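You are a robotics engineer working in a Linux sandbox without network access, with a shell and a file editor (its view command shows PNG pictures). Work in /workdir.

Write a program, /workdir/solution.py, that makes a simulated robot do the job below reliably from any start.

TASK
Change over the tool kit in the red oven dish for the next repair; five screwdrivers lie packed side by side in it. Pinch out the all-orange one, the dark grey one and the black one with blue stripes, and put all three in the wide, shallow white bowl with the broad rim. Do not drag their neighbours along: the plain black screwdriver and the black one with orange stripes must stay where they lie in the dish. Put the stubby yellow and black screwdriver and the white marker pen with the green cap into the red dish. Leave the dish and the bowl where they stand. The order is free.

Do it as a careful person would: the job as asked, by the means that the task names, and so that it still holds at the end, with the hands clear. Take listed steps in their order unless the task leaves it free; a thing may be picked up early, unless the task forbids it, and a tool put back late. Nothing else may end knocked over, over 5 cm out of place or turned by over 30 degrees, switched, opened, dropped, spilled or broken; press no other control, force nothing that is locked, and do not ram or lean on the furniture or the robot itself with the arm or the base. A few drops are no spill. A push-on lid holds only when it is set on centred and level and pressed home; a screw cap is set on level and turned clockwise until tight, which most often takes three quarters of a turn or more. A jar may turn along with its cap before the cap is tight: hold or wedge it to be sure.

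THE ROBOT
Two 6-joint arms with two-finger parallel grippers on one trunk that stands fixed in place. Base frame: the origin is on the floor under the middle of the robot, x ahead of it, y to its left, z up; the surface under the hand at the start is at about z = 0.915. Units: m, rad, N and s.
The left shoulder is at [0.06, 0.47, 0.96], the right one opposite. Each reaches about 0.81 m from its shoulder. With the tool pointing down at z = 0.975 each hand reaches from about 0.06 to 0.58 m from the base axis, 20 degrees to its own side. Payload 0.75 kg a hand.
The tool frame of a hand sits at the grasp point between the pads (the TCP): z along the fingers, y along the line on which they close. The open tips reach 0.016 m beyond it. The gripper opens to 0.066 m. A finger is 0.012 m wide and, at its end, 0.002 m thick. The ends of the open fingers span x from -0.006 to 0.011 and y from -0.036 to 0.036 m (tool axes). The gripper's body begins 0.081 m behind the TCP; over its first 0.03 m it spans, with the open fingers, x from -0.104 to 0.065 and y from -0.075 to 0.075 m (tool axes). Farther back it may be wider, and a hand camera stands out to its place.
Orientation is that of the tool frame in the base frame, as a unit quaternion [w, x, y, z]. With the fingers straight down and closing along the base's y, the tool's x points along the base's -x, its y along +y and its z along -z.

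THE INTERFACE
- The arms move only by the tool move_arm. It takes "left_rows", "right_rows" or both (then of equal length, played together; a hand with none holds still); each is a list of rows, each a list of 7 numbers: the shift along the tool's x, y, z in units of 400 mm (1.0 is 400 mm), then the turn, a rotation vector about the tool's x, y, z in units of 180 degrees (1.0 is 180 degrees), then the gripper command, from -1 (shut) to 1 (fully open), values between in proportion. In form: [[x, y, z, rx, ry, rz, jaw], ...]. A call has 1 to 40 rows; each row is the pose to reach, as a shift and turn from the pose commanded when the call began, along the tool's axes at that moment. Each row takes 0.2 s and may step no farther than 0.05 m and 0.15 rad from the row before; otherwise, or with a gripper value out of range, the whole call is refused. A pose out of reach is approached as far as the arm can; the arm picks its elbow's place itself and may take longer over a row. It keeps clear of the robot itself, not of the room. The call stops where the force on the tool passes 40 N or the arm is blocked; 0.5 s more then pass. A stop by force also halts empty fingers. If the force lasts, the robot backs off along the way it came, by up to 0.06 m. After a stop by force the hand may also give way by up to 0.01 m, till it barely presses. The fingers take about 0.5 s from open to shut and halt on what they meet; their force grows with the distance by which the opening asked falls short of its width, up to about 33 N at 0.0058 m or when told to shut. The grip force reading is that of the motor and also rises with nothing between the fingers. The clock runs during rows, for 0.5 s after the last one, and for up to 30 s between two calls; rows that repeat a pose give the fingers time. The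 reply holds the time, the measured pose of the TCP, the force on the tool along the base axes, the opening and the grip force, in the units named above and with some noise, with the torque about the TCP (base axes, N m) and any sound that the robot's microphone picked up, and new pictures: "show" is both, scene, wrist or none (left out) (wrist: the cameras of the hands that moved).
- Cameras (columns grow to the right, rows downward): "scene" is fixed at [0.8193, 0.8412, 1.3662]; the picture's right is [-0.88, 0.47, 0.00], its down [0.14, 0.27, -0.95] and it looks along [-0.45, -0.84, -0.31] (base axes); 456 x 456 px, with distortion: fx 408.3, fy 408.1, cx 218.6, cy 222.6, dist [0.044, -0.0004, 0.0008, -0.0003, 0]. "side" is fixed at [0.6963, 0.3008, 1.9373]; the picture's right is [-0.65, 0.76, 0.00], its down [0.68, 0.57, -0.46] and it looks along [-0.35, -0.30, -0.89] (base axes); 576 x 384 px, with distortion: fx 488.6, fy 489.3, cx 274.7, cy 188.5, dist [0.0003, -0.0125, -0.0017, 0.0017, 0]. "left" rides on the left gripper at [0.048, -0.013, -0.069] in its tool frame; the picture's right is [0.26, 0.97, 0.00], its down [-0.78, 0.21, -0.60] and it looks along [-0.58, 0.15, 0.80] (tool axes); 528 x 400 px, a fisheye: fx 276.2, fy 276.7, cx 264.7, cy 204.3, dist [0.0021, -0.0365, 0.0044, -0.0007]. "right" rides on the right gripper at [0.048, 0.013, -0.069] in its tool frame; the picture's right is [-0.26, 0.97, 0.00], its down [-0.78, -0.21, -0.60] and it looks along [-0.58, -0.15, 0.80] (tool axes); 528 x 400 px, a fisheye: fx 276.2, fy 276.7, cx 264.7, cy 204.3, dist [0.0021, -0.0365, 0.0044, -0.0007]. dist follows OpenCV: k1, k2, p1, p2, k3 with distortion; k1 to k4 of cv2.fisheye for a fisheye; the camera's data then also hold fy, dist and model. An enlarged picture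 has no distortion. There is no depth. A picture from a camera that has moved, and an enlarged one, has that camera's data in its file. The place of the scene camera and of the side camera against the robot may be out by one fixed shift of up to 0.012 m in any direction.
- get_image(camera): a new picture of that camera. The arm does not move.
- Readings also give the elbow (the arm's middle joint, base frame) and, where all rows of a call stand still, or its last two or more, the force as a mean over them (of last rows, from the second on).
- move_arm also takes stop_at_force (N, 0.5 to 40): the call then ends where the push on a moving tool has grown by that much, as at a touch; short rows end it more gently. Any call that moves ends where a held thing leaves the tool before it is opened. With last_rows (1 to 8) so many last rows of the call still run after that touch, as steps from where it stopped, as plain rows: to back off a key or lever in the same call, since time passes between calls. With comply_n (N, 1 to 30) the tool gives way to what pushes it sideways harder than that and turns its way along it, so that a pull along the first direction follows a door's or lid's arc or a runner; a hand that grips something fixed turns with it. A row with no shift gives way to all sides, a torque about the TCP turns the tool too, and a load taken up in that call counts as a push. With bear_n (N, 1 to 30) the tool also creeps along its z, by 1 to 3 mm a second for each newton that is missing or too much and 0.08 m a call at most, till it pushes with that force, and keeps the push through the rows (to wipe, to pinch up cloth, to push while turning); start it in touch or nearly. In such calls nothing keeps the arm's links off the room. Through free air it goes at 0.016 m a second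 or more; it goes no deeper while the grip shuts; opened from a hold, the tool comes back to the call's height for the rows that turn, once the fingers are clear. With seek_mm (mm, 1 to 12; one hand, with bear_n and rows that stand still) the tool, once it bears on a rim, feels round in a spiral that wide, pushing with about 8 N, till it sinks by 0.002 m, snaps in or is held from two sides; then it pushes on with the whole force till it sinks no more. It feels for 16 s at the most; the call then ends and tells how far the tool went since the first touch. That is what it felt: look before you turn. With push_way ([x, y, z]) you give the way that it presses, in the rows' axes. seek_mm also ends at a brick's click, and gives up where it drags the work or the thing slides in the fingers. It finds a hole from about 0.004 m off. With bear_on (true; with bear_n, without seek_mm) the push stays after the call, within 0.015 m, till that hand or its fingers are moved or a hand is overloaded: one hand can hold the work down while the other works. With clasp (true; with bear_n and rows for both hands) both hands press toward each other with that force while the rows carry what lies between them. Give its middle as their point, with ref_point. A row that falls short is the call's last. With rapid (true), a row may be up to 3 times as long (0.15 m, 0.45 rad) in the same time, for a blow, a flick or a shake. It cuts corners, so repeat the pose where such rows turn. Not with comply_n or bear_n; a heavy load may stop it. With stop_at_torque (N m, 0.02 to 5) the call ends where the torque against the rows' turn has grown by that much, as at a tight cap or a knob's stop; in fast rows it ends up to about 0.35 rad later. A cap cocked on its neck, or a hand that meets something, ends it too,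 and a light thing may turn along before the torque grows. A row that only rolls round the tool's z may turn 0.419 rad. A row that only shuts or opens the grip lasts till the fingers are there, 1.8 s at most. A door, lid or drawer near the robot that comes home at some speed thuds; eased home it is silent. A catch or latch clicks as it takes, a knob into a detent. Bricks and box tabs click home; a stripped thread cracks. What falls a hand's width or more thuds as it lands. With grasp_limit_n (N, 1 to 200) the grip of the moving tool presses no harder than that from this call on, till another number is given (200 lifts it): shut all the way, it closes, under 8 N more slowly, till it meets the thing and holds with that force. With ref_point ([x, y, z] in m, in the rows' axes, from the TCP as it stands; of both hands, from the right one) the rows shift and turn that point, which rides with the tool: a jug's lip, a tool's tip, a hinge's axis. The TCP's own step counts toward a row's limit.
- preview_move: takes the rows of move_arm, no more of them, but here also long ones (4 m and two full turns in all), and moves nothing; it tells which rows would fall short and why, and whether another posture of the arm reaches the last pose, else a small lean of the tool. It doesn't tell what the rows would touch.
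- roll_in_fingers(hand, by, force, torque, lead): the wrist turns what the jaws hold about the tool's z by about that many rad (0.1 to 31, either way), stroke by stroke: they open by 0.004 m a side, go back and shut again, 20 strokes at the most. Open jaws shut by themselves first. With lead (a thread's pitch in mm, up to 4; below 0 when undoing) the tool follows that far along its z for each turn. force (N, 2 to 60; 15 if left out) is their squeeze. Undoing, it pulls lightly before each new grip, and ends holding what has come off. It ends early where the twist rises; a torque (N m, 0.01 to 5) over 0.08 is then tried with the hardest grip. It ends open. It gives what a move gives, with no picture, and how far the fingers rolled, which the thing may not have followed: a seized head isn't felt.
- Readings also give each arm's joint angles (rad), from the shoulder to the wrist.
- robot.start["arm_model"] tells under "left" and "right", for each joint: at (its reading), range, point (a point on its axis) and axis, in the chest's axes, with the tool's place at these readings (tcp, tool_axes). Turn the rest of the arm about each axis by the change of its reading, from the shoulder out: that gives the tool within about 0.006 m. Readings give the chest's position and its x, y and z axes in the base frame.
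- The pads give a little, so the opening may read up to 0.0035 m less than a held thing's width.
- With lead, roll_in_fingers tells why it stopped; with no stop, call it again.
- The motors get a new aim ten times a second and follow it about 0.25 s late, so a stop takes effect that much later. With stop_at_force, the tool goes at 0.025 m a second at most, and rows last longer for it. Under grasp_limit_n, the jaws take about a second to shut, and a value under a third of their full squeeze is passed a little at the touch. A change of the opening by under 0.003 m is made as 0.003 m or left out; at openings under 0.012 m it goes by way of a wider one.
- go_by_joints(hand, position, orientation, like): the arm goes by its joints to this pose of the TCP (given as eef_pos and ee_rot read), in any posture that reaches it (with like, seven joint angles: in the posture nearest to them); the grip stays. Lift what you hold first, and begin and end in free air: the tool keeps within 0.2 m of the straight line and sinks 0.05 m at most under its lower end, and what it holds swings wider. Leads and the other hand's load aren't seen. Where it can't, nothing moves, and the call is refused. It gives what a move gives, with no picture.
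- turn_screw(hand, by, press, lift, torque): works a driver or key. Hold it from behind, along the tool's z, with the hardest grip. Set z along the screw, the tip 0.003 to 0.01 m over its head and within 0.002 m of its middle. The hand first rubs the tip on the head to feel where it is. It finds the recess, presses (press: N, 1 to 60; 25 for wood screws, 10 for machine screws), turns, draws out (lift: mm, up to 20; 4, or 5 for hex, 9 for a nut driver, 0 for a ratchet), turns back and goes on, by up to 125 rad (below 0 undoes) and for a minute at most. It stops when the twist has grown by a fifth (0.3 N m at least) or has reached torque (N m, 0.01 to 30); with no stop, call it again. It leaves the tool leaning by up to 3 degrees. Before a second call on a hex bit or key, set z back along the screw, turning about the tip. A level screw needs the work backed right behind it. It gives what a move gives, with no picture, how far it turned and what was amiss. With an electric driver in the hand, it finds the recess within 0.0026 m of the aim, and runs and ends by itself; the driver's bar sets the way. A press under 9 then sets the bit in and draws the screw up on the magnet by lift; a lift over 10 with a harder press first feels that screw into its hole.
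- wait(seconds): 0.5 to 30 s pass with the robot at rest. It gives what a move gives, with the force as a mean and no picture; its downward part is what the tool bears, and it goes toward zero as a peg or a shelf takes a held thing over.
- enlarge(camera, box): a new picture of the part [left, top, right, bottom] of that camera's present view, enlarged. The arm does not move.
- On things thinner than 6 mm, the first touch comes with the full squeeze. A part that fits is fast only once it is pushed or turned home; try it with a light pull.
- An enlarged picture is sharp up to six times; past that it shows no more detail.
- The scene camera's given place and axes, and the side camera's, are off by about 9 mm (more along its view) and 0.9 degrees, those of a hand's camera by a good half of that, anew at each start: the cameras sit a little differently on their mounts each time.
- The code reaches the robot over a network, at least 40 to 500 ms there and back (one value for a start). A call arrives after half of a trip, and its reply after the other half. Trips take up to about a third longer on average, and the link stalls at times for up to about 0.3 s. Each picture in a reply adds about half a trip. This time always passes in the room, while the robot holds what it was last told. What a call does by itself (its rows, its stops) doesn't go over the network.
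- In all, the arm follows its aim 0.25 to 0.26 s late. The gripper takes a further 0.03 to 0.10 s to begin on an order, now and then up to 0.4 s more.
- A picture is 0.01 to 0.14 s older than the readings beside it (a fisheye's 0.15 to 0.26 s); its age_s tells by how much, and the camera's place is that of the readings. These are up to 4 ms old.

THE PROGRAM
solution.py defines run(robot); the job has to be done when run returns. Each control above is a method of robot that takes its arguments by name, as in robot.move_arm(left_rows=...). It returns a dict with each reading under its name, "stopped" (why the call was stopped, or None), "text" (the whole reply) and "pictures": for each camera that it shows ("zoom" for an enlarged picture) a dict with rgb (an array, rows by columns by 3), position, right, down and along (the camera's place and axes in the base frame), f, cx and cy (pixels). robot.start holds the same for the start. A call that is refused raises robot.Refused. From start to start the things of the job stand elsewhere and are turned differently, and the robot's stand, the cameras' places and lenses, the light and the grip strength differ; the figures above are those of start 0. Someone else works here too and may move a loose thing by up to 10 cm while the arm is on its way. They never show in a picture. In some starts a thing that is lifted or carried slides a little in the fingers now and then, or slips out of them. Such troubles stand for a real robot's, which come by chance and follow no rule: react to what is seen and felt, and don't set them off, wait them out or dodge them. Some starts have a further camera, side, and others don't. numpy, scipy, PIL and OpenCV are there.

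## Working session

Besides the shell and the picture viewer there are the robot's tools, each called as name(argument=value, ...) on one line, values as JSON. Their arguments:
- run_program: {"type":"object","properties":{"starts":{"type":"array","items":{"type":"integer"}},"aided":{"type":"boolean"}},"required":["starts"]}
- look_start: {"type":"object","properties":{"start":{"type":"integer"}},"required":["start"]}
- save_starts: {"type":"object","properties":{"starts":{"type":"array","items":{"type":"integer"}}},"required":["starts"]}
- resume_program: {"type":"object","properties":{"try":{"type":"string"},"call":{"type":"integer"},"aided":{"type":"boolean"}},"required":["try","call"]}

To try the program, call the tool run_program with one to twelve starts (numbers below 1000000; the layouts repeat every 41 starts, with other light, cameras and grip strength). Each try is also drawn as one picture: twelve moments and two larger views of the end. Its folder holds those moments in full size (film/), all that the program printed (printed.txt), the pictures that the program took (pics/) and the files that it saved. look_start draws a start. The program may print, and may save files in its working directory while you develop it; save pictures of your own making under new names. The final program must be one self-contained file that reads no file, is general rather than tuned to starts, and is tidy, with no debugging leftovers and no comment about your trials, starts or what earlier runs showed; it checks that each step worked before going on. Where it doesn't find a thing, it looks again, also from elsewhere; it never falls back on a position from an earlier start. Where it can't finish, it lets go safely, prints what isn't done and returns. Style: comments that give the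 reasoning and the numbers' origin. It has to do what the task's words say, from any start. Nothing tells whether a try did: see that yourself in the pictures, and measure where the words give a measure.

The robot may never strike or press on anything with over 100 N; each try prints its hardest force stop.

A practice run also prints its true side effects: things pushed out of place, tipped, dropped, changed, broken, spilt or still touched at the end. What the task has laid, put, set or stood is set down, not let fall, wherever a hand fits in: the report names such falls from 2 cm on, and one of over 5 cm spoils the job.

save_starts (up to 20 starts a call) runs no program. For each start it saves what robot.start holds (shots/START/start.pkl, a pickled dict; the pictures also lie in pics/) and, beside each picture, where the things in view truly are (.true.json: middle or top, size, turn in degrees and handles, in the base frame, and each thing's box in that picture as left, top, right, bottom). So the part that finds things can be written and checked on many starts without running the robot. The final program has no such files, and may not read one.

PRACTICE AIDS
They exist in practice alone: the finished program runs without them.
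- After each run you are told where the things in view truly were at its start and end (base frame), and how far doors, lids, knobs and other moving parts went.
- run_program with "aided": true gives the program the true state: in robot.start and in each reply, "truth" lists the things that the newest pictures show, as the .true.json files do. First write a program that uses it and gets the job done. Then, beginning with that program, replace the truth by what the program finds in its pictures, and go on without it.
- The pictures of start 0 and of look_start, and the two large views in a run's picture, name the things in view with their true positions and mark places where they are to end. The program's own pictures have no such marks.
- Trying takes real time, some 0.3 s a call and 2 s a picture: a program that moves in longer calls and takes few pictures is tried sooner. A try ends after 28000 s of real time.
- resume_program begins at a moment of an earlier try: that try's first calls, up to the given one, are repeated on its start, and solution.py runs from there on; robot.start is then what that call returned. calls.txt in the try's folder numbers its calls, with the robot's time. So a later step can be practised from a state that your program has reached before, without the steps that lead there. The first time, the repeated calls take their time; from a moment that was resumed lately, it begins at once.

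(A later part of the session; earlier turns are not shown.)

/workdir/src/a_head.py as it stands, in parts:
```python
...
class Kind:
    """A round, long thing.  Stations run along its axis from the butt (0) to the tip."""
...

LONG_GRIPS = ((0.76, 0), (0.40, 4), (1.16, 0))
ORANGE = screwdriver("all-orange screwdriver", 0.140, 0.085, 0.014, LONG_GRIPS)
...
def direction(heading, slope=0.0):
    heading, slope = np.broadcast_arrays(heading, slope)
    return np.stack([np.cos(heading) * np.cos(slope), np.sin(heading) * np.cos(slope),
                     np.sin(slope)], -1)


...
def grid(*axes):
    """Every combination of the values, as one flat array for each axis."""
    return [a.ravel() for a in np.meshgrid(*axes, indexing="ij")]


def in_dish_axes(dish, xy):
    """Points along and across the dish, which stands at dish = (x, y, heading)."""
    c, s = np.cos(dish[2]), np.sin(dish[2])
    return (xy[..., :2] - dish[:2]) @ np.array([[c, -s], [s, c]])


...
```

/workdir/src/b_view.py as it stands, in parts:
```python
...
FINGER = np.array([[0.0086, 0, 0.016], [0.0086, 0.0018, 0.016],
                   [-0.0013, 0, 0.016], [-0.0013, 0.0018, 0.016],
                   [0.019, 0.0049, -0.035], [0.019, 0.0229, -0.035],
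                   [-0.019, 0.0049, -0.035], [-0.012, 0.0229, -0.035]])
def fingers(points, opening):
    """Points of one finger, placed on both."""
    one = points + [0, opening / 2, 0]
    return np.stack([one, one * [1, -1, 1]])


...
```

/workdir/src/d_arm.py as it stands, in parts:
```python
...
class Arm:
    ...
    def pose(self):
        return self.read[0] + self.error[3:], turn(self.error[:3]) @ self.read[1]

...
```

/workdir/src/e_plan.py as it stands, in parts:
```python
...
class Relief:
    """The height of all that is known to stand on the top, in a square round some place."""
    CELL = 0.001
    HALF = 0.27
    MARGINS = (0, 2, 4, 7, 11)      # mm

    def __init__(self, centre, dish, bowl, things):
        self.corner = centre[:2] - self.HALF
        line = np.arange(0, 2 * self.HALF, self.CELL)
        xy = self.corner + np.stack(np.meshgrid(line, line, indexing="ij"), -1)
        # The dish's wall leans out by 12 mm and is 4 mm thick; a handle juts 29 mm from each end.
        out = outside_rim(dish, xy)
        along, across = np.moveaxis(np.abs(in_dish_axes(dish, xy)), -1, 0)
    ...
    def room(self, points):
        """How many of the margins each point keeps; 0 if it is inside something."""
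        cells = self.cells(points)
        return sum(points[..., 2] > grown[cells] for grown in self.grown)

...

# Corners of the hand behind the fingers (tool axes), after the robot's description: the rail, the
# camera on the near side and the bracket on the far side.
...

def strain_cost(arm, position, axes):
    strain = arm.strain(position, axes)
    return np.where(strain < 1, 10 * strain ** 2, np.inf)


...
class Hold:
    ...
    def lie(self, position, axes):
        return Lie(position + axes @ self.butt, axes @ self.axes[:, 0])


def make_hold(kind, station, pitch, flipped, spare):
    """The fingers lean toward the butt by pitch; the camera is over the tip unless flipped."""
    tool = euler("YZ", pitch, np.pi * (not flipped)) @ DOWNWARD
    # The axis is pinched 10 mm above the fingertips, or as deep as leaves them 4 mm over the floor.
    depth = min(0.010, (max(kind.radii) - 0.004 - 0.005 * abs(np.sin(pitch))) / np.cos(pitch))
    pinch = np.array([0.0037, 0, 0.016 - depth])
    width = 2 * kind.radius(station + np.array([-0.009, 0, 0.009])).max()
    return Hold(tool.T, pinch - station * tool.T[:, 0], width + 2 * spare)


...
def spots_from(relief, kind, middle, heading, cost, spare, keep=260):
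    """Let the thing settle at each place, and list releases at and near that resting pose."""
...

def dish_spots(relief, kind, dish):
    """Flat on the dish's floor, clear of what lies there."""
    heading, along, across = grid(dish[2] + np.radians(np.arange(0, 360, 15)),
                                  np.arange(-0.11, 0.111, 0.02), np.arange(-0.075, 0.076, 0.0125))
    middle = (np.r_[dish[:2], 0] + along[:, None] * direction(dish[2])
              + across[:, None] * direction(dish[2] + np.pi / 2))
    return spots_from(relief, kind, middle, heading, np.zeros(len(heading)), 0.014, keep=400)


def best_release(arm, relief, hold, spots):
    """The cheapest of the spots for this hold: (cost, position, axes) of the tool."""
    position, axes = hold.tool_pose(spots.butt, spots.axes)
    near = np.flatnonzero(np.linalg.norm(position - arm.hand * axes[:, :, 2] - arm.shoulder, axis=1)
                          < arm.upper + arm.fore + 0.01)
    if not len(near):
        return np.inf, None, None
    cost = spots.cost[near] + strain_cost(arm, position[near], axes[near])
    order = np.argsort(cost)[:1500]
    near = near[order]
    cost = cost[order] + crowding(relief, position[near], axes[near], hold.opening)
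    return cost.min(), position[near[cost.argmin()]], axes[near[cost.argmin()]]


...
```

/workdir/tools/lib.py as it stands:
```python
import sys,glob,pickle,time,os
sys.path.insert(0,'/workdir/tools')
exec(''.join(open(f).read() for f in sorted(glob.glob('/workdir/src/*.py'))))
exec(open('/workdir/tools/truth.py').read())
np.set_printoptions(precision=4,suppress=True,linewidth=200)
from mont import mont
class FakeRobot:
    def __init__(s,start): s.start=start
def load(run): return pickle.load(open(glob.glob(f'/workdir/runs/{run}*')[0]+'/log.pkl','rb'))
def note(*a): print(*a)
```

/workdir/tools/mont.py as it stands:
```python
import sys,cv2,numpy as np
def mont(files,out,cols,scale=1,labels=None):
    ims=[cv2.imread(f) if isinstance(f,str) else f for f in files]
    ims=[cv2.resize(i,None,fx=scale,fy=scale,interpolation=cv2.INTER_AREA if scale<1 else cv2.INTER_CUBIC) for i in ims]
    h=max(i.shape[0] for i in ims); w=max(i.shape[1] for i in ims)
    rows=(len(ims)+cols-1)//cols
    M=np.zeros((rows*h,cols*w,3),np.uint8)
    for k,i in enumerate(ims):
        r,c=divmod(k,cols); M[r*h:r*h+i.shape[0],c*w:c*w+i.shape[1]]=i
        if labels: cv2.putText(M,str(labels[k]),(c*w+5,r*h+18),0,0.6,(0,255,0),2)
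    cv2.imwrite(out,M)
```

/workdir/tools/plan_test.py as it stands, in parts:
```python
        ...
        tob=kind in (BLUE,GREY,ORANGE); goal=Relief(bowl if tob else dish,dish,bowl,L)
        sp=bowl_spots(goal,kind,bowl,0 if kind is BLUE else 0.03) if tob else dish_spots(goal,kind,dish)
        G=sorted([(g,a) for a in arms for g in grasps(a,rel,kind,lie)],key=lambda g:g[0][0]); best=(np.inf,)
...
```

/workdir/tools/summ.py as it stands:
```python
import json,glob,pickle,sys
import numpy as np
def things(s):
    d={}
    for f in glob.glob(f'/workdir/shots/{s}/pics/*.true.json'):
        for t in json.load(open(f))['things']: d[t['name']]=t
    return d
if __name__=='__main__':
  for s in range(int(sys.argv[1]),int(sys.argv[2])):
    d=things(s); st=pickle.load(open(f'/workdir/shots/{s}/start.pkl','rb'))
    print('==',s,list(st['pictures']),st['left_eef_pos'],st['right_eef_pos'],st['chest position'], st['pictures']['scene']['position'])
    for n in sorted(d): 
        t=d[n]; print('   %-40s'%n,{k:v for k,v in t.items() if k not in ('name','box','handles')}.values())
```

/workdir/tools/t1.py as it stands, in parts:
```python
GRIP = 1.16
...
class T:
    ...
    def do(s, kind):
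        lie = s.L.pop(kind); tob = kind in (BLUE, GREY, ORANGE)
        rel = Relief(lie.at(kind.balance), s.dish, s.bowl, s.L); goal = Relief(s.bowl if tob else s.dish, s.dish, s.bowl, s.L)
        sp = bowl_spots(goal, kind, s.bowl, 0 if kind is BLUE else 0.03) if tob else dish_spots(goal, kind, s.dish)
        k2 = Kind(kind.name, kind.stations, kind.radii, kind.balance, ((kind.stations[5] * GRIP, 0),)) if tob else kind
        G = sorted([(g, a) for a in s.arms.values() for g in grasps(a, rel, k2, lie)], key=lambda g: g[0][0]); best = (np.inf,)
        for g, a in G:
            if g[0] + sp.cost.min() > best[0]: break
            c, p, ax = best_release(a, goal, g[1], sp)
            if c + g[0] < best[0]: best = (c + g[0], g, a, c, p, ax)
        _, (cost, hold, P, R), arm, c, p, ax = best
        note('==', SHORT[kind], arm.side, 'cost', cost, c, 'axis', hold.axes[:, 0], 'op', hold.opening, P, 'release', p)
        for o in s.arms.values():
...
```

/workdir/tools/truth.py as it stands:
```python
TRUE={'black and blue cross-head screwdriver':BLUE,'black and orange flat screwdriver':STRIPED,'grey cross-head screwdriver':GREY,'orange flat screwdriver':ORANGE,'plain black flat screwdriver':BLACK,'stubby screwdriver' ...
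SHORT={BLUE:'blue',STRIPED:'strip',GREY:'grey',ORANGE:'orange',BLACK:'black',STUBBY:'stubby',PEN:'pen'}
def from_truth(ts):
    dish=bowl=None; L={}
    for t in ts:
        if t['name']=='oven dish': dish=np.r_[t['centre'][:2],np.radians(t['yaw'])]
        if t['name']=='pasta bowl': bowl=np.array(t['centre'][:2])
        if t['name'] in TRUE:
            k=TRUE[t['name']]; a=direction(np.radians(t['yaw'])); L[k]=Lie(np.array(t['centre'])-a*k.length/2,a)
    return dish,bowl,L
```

run_program(starts=[0])

```text
start 0: the program ran to its end; ended at 37 s after 24 calls; force stops 0; side effects: none; picture: runs/010_start0/film.png
truly, at the start (base frame, m): grey cross-head screwdriver middle [0.432, -0.07, 0.936], turned -90.0 degrees; pasta bowl middle [0.67, -0.08, 0.937], turned -90.0 degrees; black and blue cross-head screwdriver middle [0.5, -0.08, 0.937], turned -90.0 degrees; orange flat screwdriver middle [0.397, -0.065, 0.935], turned -90.0 degrees; stubby screwdriver middle [0.589, -0.304, 0.931], turned 156.0 degrees; oven dish middle [0.43, -0.08, 0.945], turned -90.0 degrees; marker pen middle [0.357, 0.218, 0.924], turned 66.0 degrees; plain black flat screwdriver middle [0.362, -0.07, 0.936], turned -90.0 degrees; black and orange flat screwdriver middle [0.466, -0.078, 0.935], turned -90.0 degrees; long cross-head screwdriver middle [0.578, 0.563, 0.928], turned -87.0 degrees; probe thermometer middle [0.625, 0.555, 0.923], turned -90.0 degrees
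truly, at the end (base frame, m): grey cross-head screwdriver middle [0.432, -0.07, 0.936], turned -90.0 degrees; pasta bowl middle [0.67, -0.08, 0.937], turned -90.0 degrees; black and blue cross-head screwdriver middle [0.5, -0.08, 0.937], turned -90.0 degrees; orange flat screwdriver middle [0.397, -0.065, 0.935], turned -90.0 degrees; stubby screwdriver middle [0.589, -0.304, 0.931], turned 156.0 degrees; oven dish middle [0.43, -0.08, 0.945], turned -90.0 degrees; marker pen middle [0.357, 0.218, 0.924], turned 66.0 degrees; plain black flat screwdriver middle [0.362, -0.07, 0.936], turned -90.0 degrees; multimeter dial middle [0.629, 0.22, 0.95], turned to -60.0 degrees (shut -60.0, open 60.0); black probe middle [0.639, 0.295, 0.921], turned 180.0 degrees; multimeter middle [0.65, 0.22, 0.93], turned -90.0 degrees; black and orange flat screwdriver middle [0.466, -0.078, 0.935], turned -90.0 degrees; long cross-head screwdriver middle [0.578, 0.563, 0.928], turned -87.0 degrees; red probe middle [0.639, 0.145, 0.921], turned -180.0 degrees; measuring jug middle [0.77, 0.47, 0.98], turned -80.0 degrees; probe thermometer middle [0.625, 0.555, 0.923], turned -90.0 degrees
truly, parts that move: multimeter dial turns from -60 (shut) to 60 (open) degrees: -60 at the start, -60 to -60 on the way, -60 at the end
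```

```bash
cd /workdir && cat runs/010_start0/notes.txt; python - <<'E'
exec(open('/workdir/tools/lib.py').read())
L=load('010'); ims=[]
for i,(n,kw,r) in enumerate(L):
    if n=='enlarge': p=r['pictures']['zoom']; print(i,p['rgb'].shape,p['f']); ims.append(((p['rgb'][...,::-1]/255.)**.6*255).astype(np.uint8))
mont([ims[k] for k in (1,2,3,4,5,6)],'view/a.png',3,520/ims[0].shape[1])
E
```

```text
 24 cpu 0.0983
3 (456, 456, 3) 1025.4
6 (456, 456, 3) 1020.2
9 (456, 456, 3) 1014.7
12 (456, 456, 3) 1020.2
16 (456, 456, 3) 1020.2
21 (456, 456, 3) 1014.7
24 (456, 456, 3) 1019.7
```

View /workdir/view/a.png

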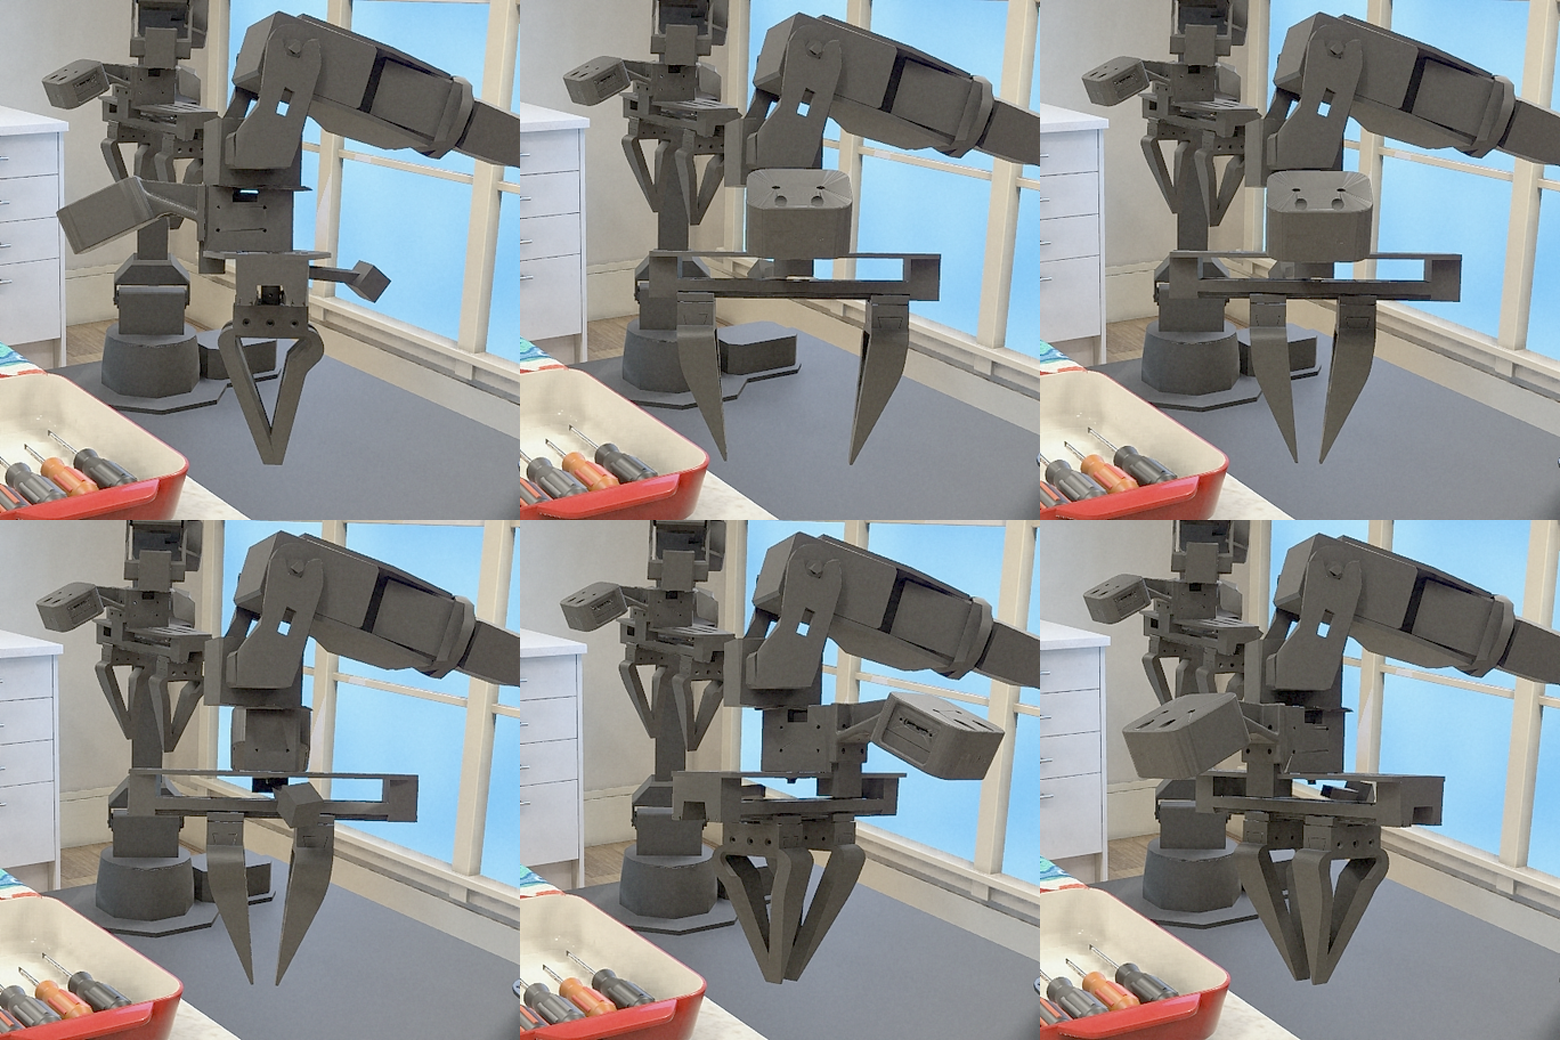

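```bash
cd /workdir && python - <<'E'
s=open('src/e_plan.py').read()
old=s[s.index("# Corners of the hand behind"):s.index("def strain_cost")]
new='''# Corners of the hand (tool axes), measured on enlarged pictures of it: the rail and its back
# plate, the camera on the near side and the bracket on the far side.
HAND = np.array(
    [(x, y, z) for x, z in ((-0.015, -0.069), (0.022, -0.069), (-0.024, -0.09), (0.034, -0.09))
     for y in np.linspace(-0.075, 0.075, 11)]
    + [(x, y, z) for x, z in ((0.046, -0.076), (0.058, -0.067), (0.067, -0.079),
                              (-0.058, -0.11), (-0.098, -0.093), (-0.107, -0.116))
       for y in np.linspace(-0.024, 0.024, 5)])
KNUCKLE = np.array([(x, y, -0.044) for x in (-0.022, -0.005, 0.013, 0.03) for y in (0.005, 0.028)])
FINGER_SKIN = np.concatenate([FINGER[:4] + share * (FINGER[4:] - FINGER[:4])
                              for share in (0, 0.12, 0.25, 0.4, 0.6, 0.8, 1)])
FINGER_SKIN = np.concatenate([FINGER_SKIN, (FINGER_SKIN[1::4] + FINGER_SKIN[3::4]) / 2])


def crowding(relief, position, axes, opening):
    """Cost of how near the hand comes to other things in each pose.

    The fingertips are placed to about 2 mm; farther back the hand's unknown lean adds to that.
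    """
    cost = 0
    for points, prices in ((fingers(FINGER_SKIN, opening), (20, 6, 1, 0, 0, 0, 0)),
                           (fingers(KNUCKLE, opening), (90, 30, 12, 5, 2, 0.5, 0)),
                           (HAND, (120, 60, 25, 10, 4, 1, 0))):
        placed = position[:, None] + points.reshape(-1, 3) @ axes.swapaxes(1, 2)
        price = np.array(prices)[relief.room(placed)]
        cost = cost + price.max(1) + price.mean(1)
    return cost


'''
s=s.replace(old,new).replace("MARGINS = (0, 2, 4, 7, 11) ","MARGINS = (0, 2, 4, 7, 11, 16) ")
old=s[s.index("def dish_spots"):s.index("def best_release")]
new='''def dish_spots(relief, kind, dish, source):
    """Flat on the dish's floor, in the half nearer the source: the other is kept for the next thing."""
    heading, along, across = grid(dish[2] + np.radians(np.arange(0, 360, 15)),
                                  np.arange(-0.11, 0.111, 0.02), np.arange(-0.075, 0.076, 0.0125))
    middle = (np.r_[dish[:2], 0] + along[:, None] * direction(dish[2])
              + across[:, None] * direction(dish[2] + np.pi / 2))
    cost = 40 * np.abs(along - 0.06 * np.sign(in_dish_axes(dish, source)[0]))
    return spots_from(relief, kind, middle, heading, cost, 0.016, keep=400)


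'''
s=s.replace(old,new)
s=s.replace("max(kind.radii) - 0.004 - 0.005","max(kind.radii) - 0.0025 - 0.005").replace("leaves them 4 mm over","leaves them 2.5 mm over")
open('src/e_plan.py','w').write(s)
for f in ('tools/t1.py','tools/plan_test.py'):
    s=open(f).read()
    s=s.replace("dish_spots(goal, kind, s.dish)","dish_spots(goal, kind, s.dish, lie.butt)").replace("dish_spots(goal,kind,dish)","dish_spots(goal,kind,dish,lie.butt)")
    s=s.replace("k2 = Kind(kind.name, kind.stations, kind.radii, kind.balance, ((kind.stations[5] * GRIP, 0),)) if tob else kind","k2 = kind")
    open(f,'w').write(s)
s=open('src/a_head.py').read()
s=s.replace("LONG_GRIPS = ((0.76, 0), (0.40, 4), (1.16, 0))","LONG_GRIPS = ((1.16, 0), (0.76, 4), (0.48, 5), (0.22, 5))")
open('src/a_head.py','w').write(s)
E
python tools/plan_test.py 0 26 30 32 37 38 | cut -c1-175
```

```text
0 blue   r grasp 7.7 st 0.117 ax [ 0.77 -0.   -0.64] op 0.012 lean 45 | rel 2.4 lean 38 head -130 slope 6 com [-0.004 -0.005  0.952] mid 0.040 t 1.0 sink 0.000
0 grey   r grasp 1.9 st 0.112 ax [ 0.71 -0.   -0.71] op 0.026 lean 45 | rel 7.1 lean 39 head -120 slope 8 com [-0.026  0.015  0.961] mid 0.039 t 1.1 sink 0.005
0 orange r grasp 4.0 st 0.100 ax [ 0.71 -0.   -0.71] op 0.018 lean 45 | rel 7.5 lean 39 head -140 slope 6 com [ 0.024 -0.032  0.954] mid 0.045 t 1.1 sink 0.001
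0 stubby r grasp 0.2 st 0.026 ax [-0.97  0.   -0.26] op 0.052 lean 15 | rel 0.4 lean 21 head -105 slope -6 com [-0.013 -0.05   0.936] mid 0.063 t 0.5 sink 0.000
0 pen    l grasp 1.9 st 0.059 ax [ 0.87 -0.    0.5 ] op 0.037 lean 29 | rel 1.5 lean 29 head -89 slope 0 com [-0.013  0.05   0.93 ] mid 0.054 t 1.3 sink 0.000
26 blue   l grasp 9.6 st 0.115 ax [ 0.94 -0.   -0.34] op 0.012 lean 35 | rel 14.1 lean 36 head 100 slope -1 com [-0.031  0.002  0.964] mid 0.050 t 1.0 sink 0.007
26 grey   l grasp 8.3 st 0.109 ax [ 0.91 -0.   -0.42] op 0.012 lean 30 | rel 17.9 lean 38 head 180 slope 0 com [-0.     0.04   0.973] mid 0.047 t 1.2 sink 0.005
26 orange r grasp 4.0 st 0.100 ax [ 0.71 -0.   -0.71] op 0.018 lean 45 | rel 24.7 lean 59 head -120 slope -13 com [-0.042 -0.013  0.982] mid 0.058 t 1.5 sink 0.000
26 stubby r grasp 14.1 st 0.023 ax [ 0.71 -0.   -0.71] op 0.044 lean 46 | rel 1.3 lean 45 head -90 slope -1 com [-0.025 -0.03   0.937] mid 0.048 t 0.5 sink 0.000
26 pen    l grasp 1.2 st 0.063 ax [ 0.98 -0.    0.17] op 0.037 lean 9 | rel 5.8 lean 9 head 120 slope 0 com [-0.013  0.05   0.93 ] mid 0.049 t 1.0 sink 0.000
30 blue   l grasp 7.6 st 0.121 ax [-0.97  0.   -0.26] op 0.012 lean 33 | rel 12.1 lean 31 head 90 slope 4 com [-0.03   0.007  0.957] mid 0.050 t 1.2 sink 0.000
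30 grey   r grasp 1.9 st 0.112 ax [ 0.71 -0.   -0.71] op 0.026 lean 45 | rel 20.2 lean 49 head -160 slope 3 com [ 0.004 -0.041  0.977] mid 0.053 t 1.3 sink 0.007
30 orange l grasp 1.5 st 0.103 ax [-0.98  0.   -0.17] op 0.026 lean 9 | rel 21.8 lean 38 head -160 slope -13 com [-0.022  0.024  0.983] mid 0.042 t 1.8 sink 0.001
30 stubby r grasp 0.4 st 0.015 ax [ 0.94 -0.    0.34] op 0.052 lean 20 | rel 0.4 lean 14 head 90 slope -6 com [-0.013 -0.07   0.936] mid 0.060 t 0.5 sink 0.000
30 pen    l grasp 1.1 st 0.064 ax [ 1. -0.  0.] op 0.037 lean 0 | rel 2.6 lean 4 head 90 slope 4 com [-0.013  0.07   0.934] mid 0.069 t 1.5 sink 0.001
32 blue   r grasp 3.6 st 0.116 ax [ 0.87 -0.   -0.5 ] op 0.018 lean 34 | rel 9.5 lean 40 head 170 slope 1 com [-0.009 -0.009  0.961] mid 0.041 t 1.0 sink 0.008
32 grey   r grasp 1.9 st 0.112 ax [ 0.71 -0.   -0.71] op 0.026 lean 45 | rel 9.4 lean 46 head 160 slope 6 com [-0.014 -0.037  0.964] mid 0.047 t 1.2 sink 0.005
32 orange r grasp 4.0 st 0.100 ax [ 0.71 -0.   -0.71] op 0.018 lean 45 | rel 12.1 lean 46 head -150 slope 0 com [-0.013  0.039  0.966] mid 0.041 t 1.2 sink 0.006
32 stubby r grasp 2.5 st 0.014 ax [ 0.82 -0.    0.57] op 0.052 lean 35 | rel 0.4 lean 28 head -90 slope -6 com [-0.013 -0.05   0.936] mid 0.063 t 0.5 sink 0.000
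32 pen    l grasp 1.9 st 0.059 ax [ 0.87 -0.    0.5 ] op 0.037 lean 30 | rel 1.5 lean 29 head -89 slope 0 com [-0.013  0.05   0.93 ] mid 0.054 t 1.1 sink 0.000
37 blue   r grasp 7.4 st 0.117 ax [ 0.77 -0.   -0.64] op 0.012 lean 45 | rel 5.4 lean 38 head -130 slope 6 com [-0.004 -0.005  0.952] mid 0.040 t 0.9 sink 0.000
37 grey   r grasp 1.9 st 0.112 ax [ 0.71 -0.   -0.71] op 0.026 lean 45 | rel 8.2 lean 44 head -120 slope 9 com [-0.026  0.015  0.961] mid 0.039 t 1.1 sink 0.005
37 orange r grasp 4.0 st 0.100 ax [ 0.71 -0.   -0.71] op 0.018 lean 45 | rel 10.8 lean 44 head -140 slope 1 com [ 0.024 -0.032  0.959] mid 0.045 t 1.1 sink 0.006
37 stubby r grasp 61.8 st 0.023 ax [ 0.71 -0.   -0.71] op 0.034 lean 55 | rel 1.3 lean 45 head -90 slope -1 com [-0.013 -0.03   0.937] mid 0.043 t 0.5 sink 0.000
37 pen    l grasp 1.6 st 0.060 ax [ 0.91 -0.    0.42] op 0.037 lean 24 | rel 11.2 lean 42 head -89 slope 16 com [-0.013  0.05   0.95 ] mid 0.054 t 1.1 sink -0.000
38 blue   r grasp 3.6 st 0.116 ax [ 0.87 -0.   -0.5 ] op 0.018 lean 34 | rel 8.4 lean 40 head 180 slope 0 com [-0.007 -0.     0.961] mid 0.040 t 1.0 sink 0.009
38 grey   r grasp 1.9 st 0.112 ax [ 0.71 -0.   -0.71] op 0.026 lean 45 | rel 7.6 lean 44 head 180 slope 8 com [-0.    -0.03   0.961] mid 0.039 t 1.2 sink 0.003
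38 orange r grasp 4.0 st 0.100 ax [ 0.71 -0.   -0.71] op 0.018 lean 45 | rel 13.9 lean 42 head -130 slope 11 com [-0.032  0.024  0.966] mid 0.045 t 1.3 sink 0.001
38 stubby r grasp 2.2 st 0.028 ax [-0.77  0.   -0.64] op 0.052 lean 39 | rel 0.5 lean 40 head -90 slope -1 com [-0.025 -0.07   0.937] mid 0.085 t 0.5 sink 0.000
38 pen    l grasp 1.9 st 0.059 ax [ 0.87 -0.    0.5 ] op 0.037 lean 29 | rel 1.5 lean 29 head -89 slope 0 com [-0.013  0.05   0.93 ] mid 0.054 t 1.2 sink 0.000
```

```bash
cd /workdir && python - <<'E'
exec(open('/workdir/tools/lib.py').read())
ims=[];lab=[]
for s in sorted(int(x) for x in os.listdir('shots'))[:48]:
    st=pickle.load(open(f'shots/{s}/start.pkl','rb')); im=st['pictures']['right']['rgb']
    ims.append(im[60:310,170:490,::-1].copy()); lab.append(s)
mont(ims[::2],'view/a.png',6,0.85,lab[::2])
E
```

```text
(no output)
```

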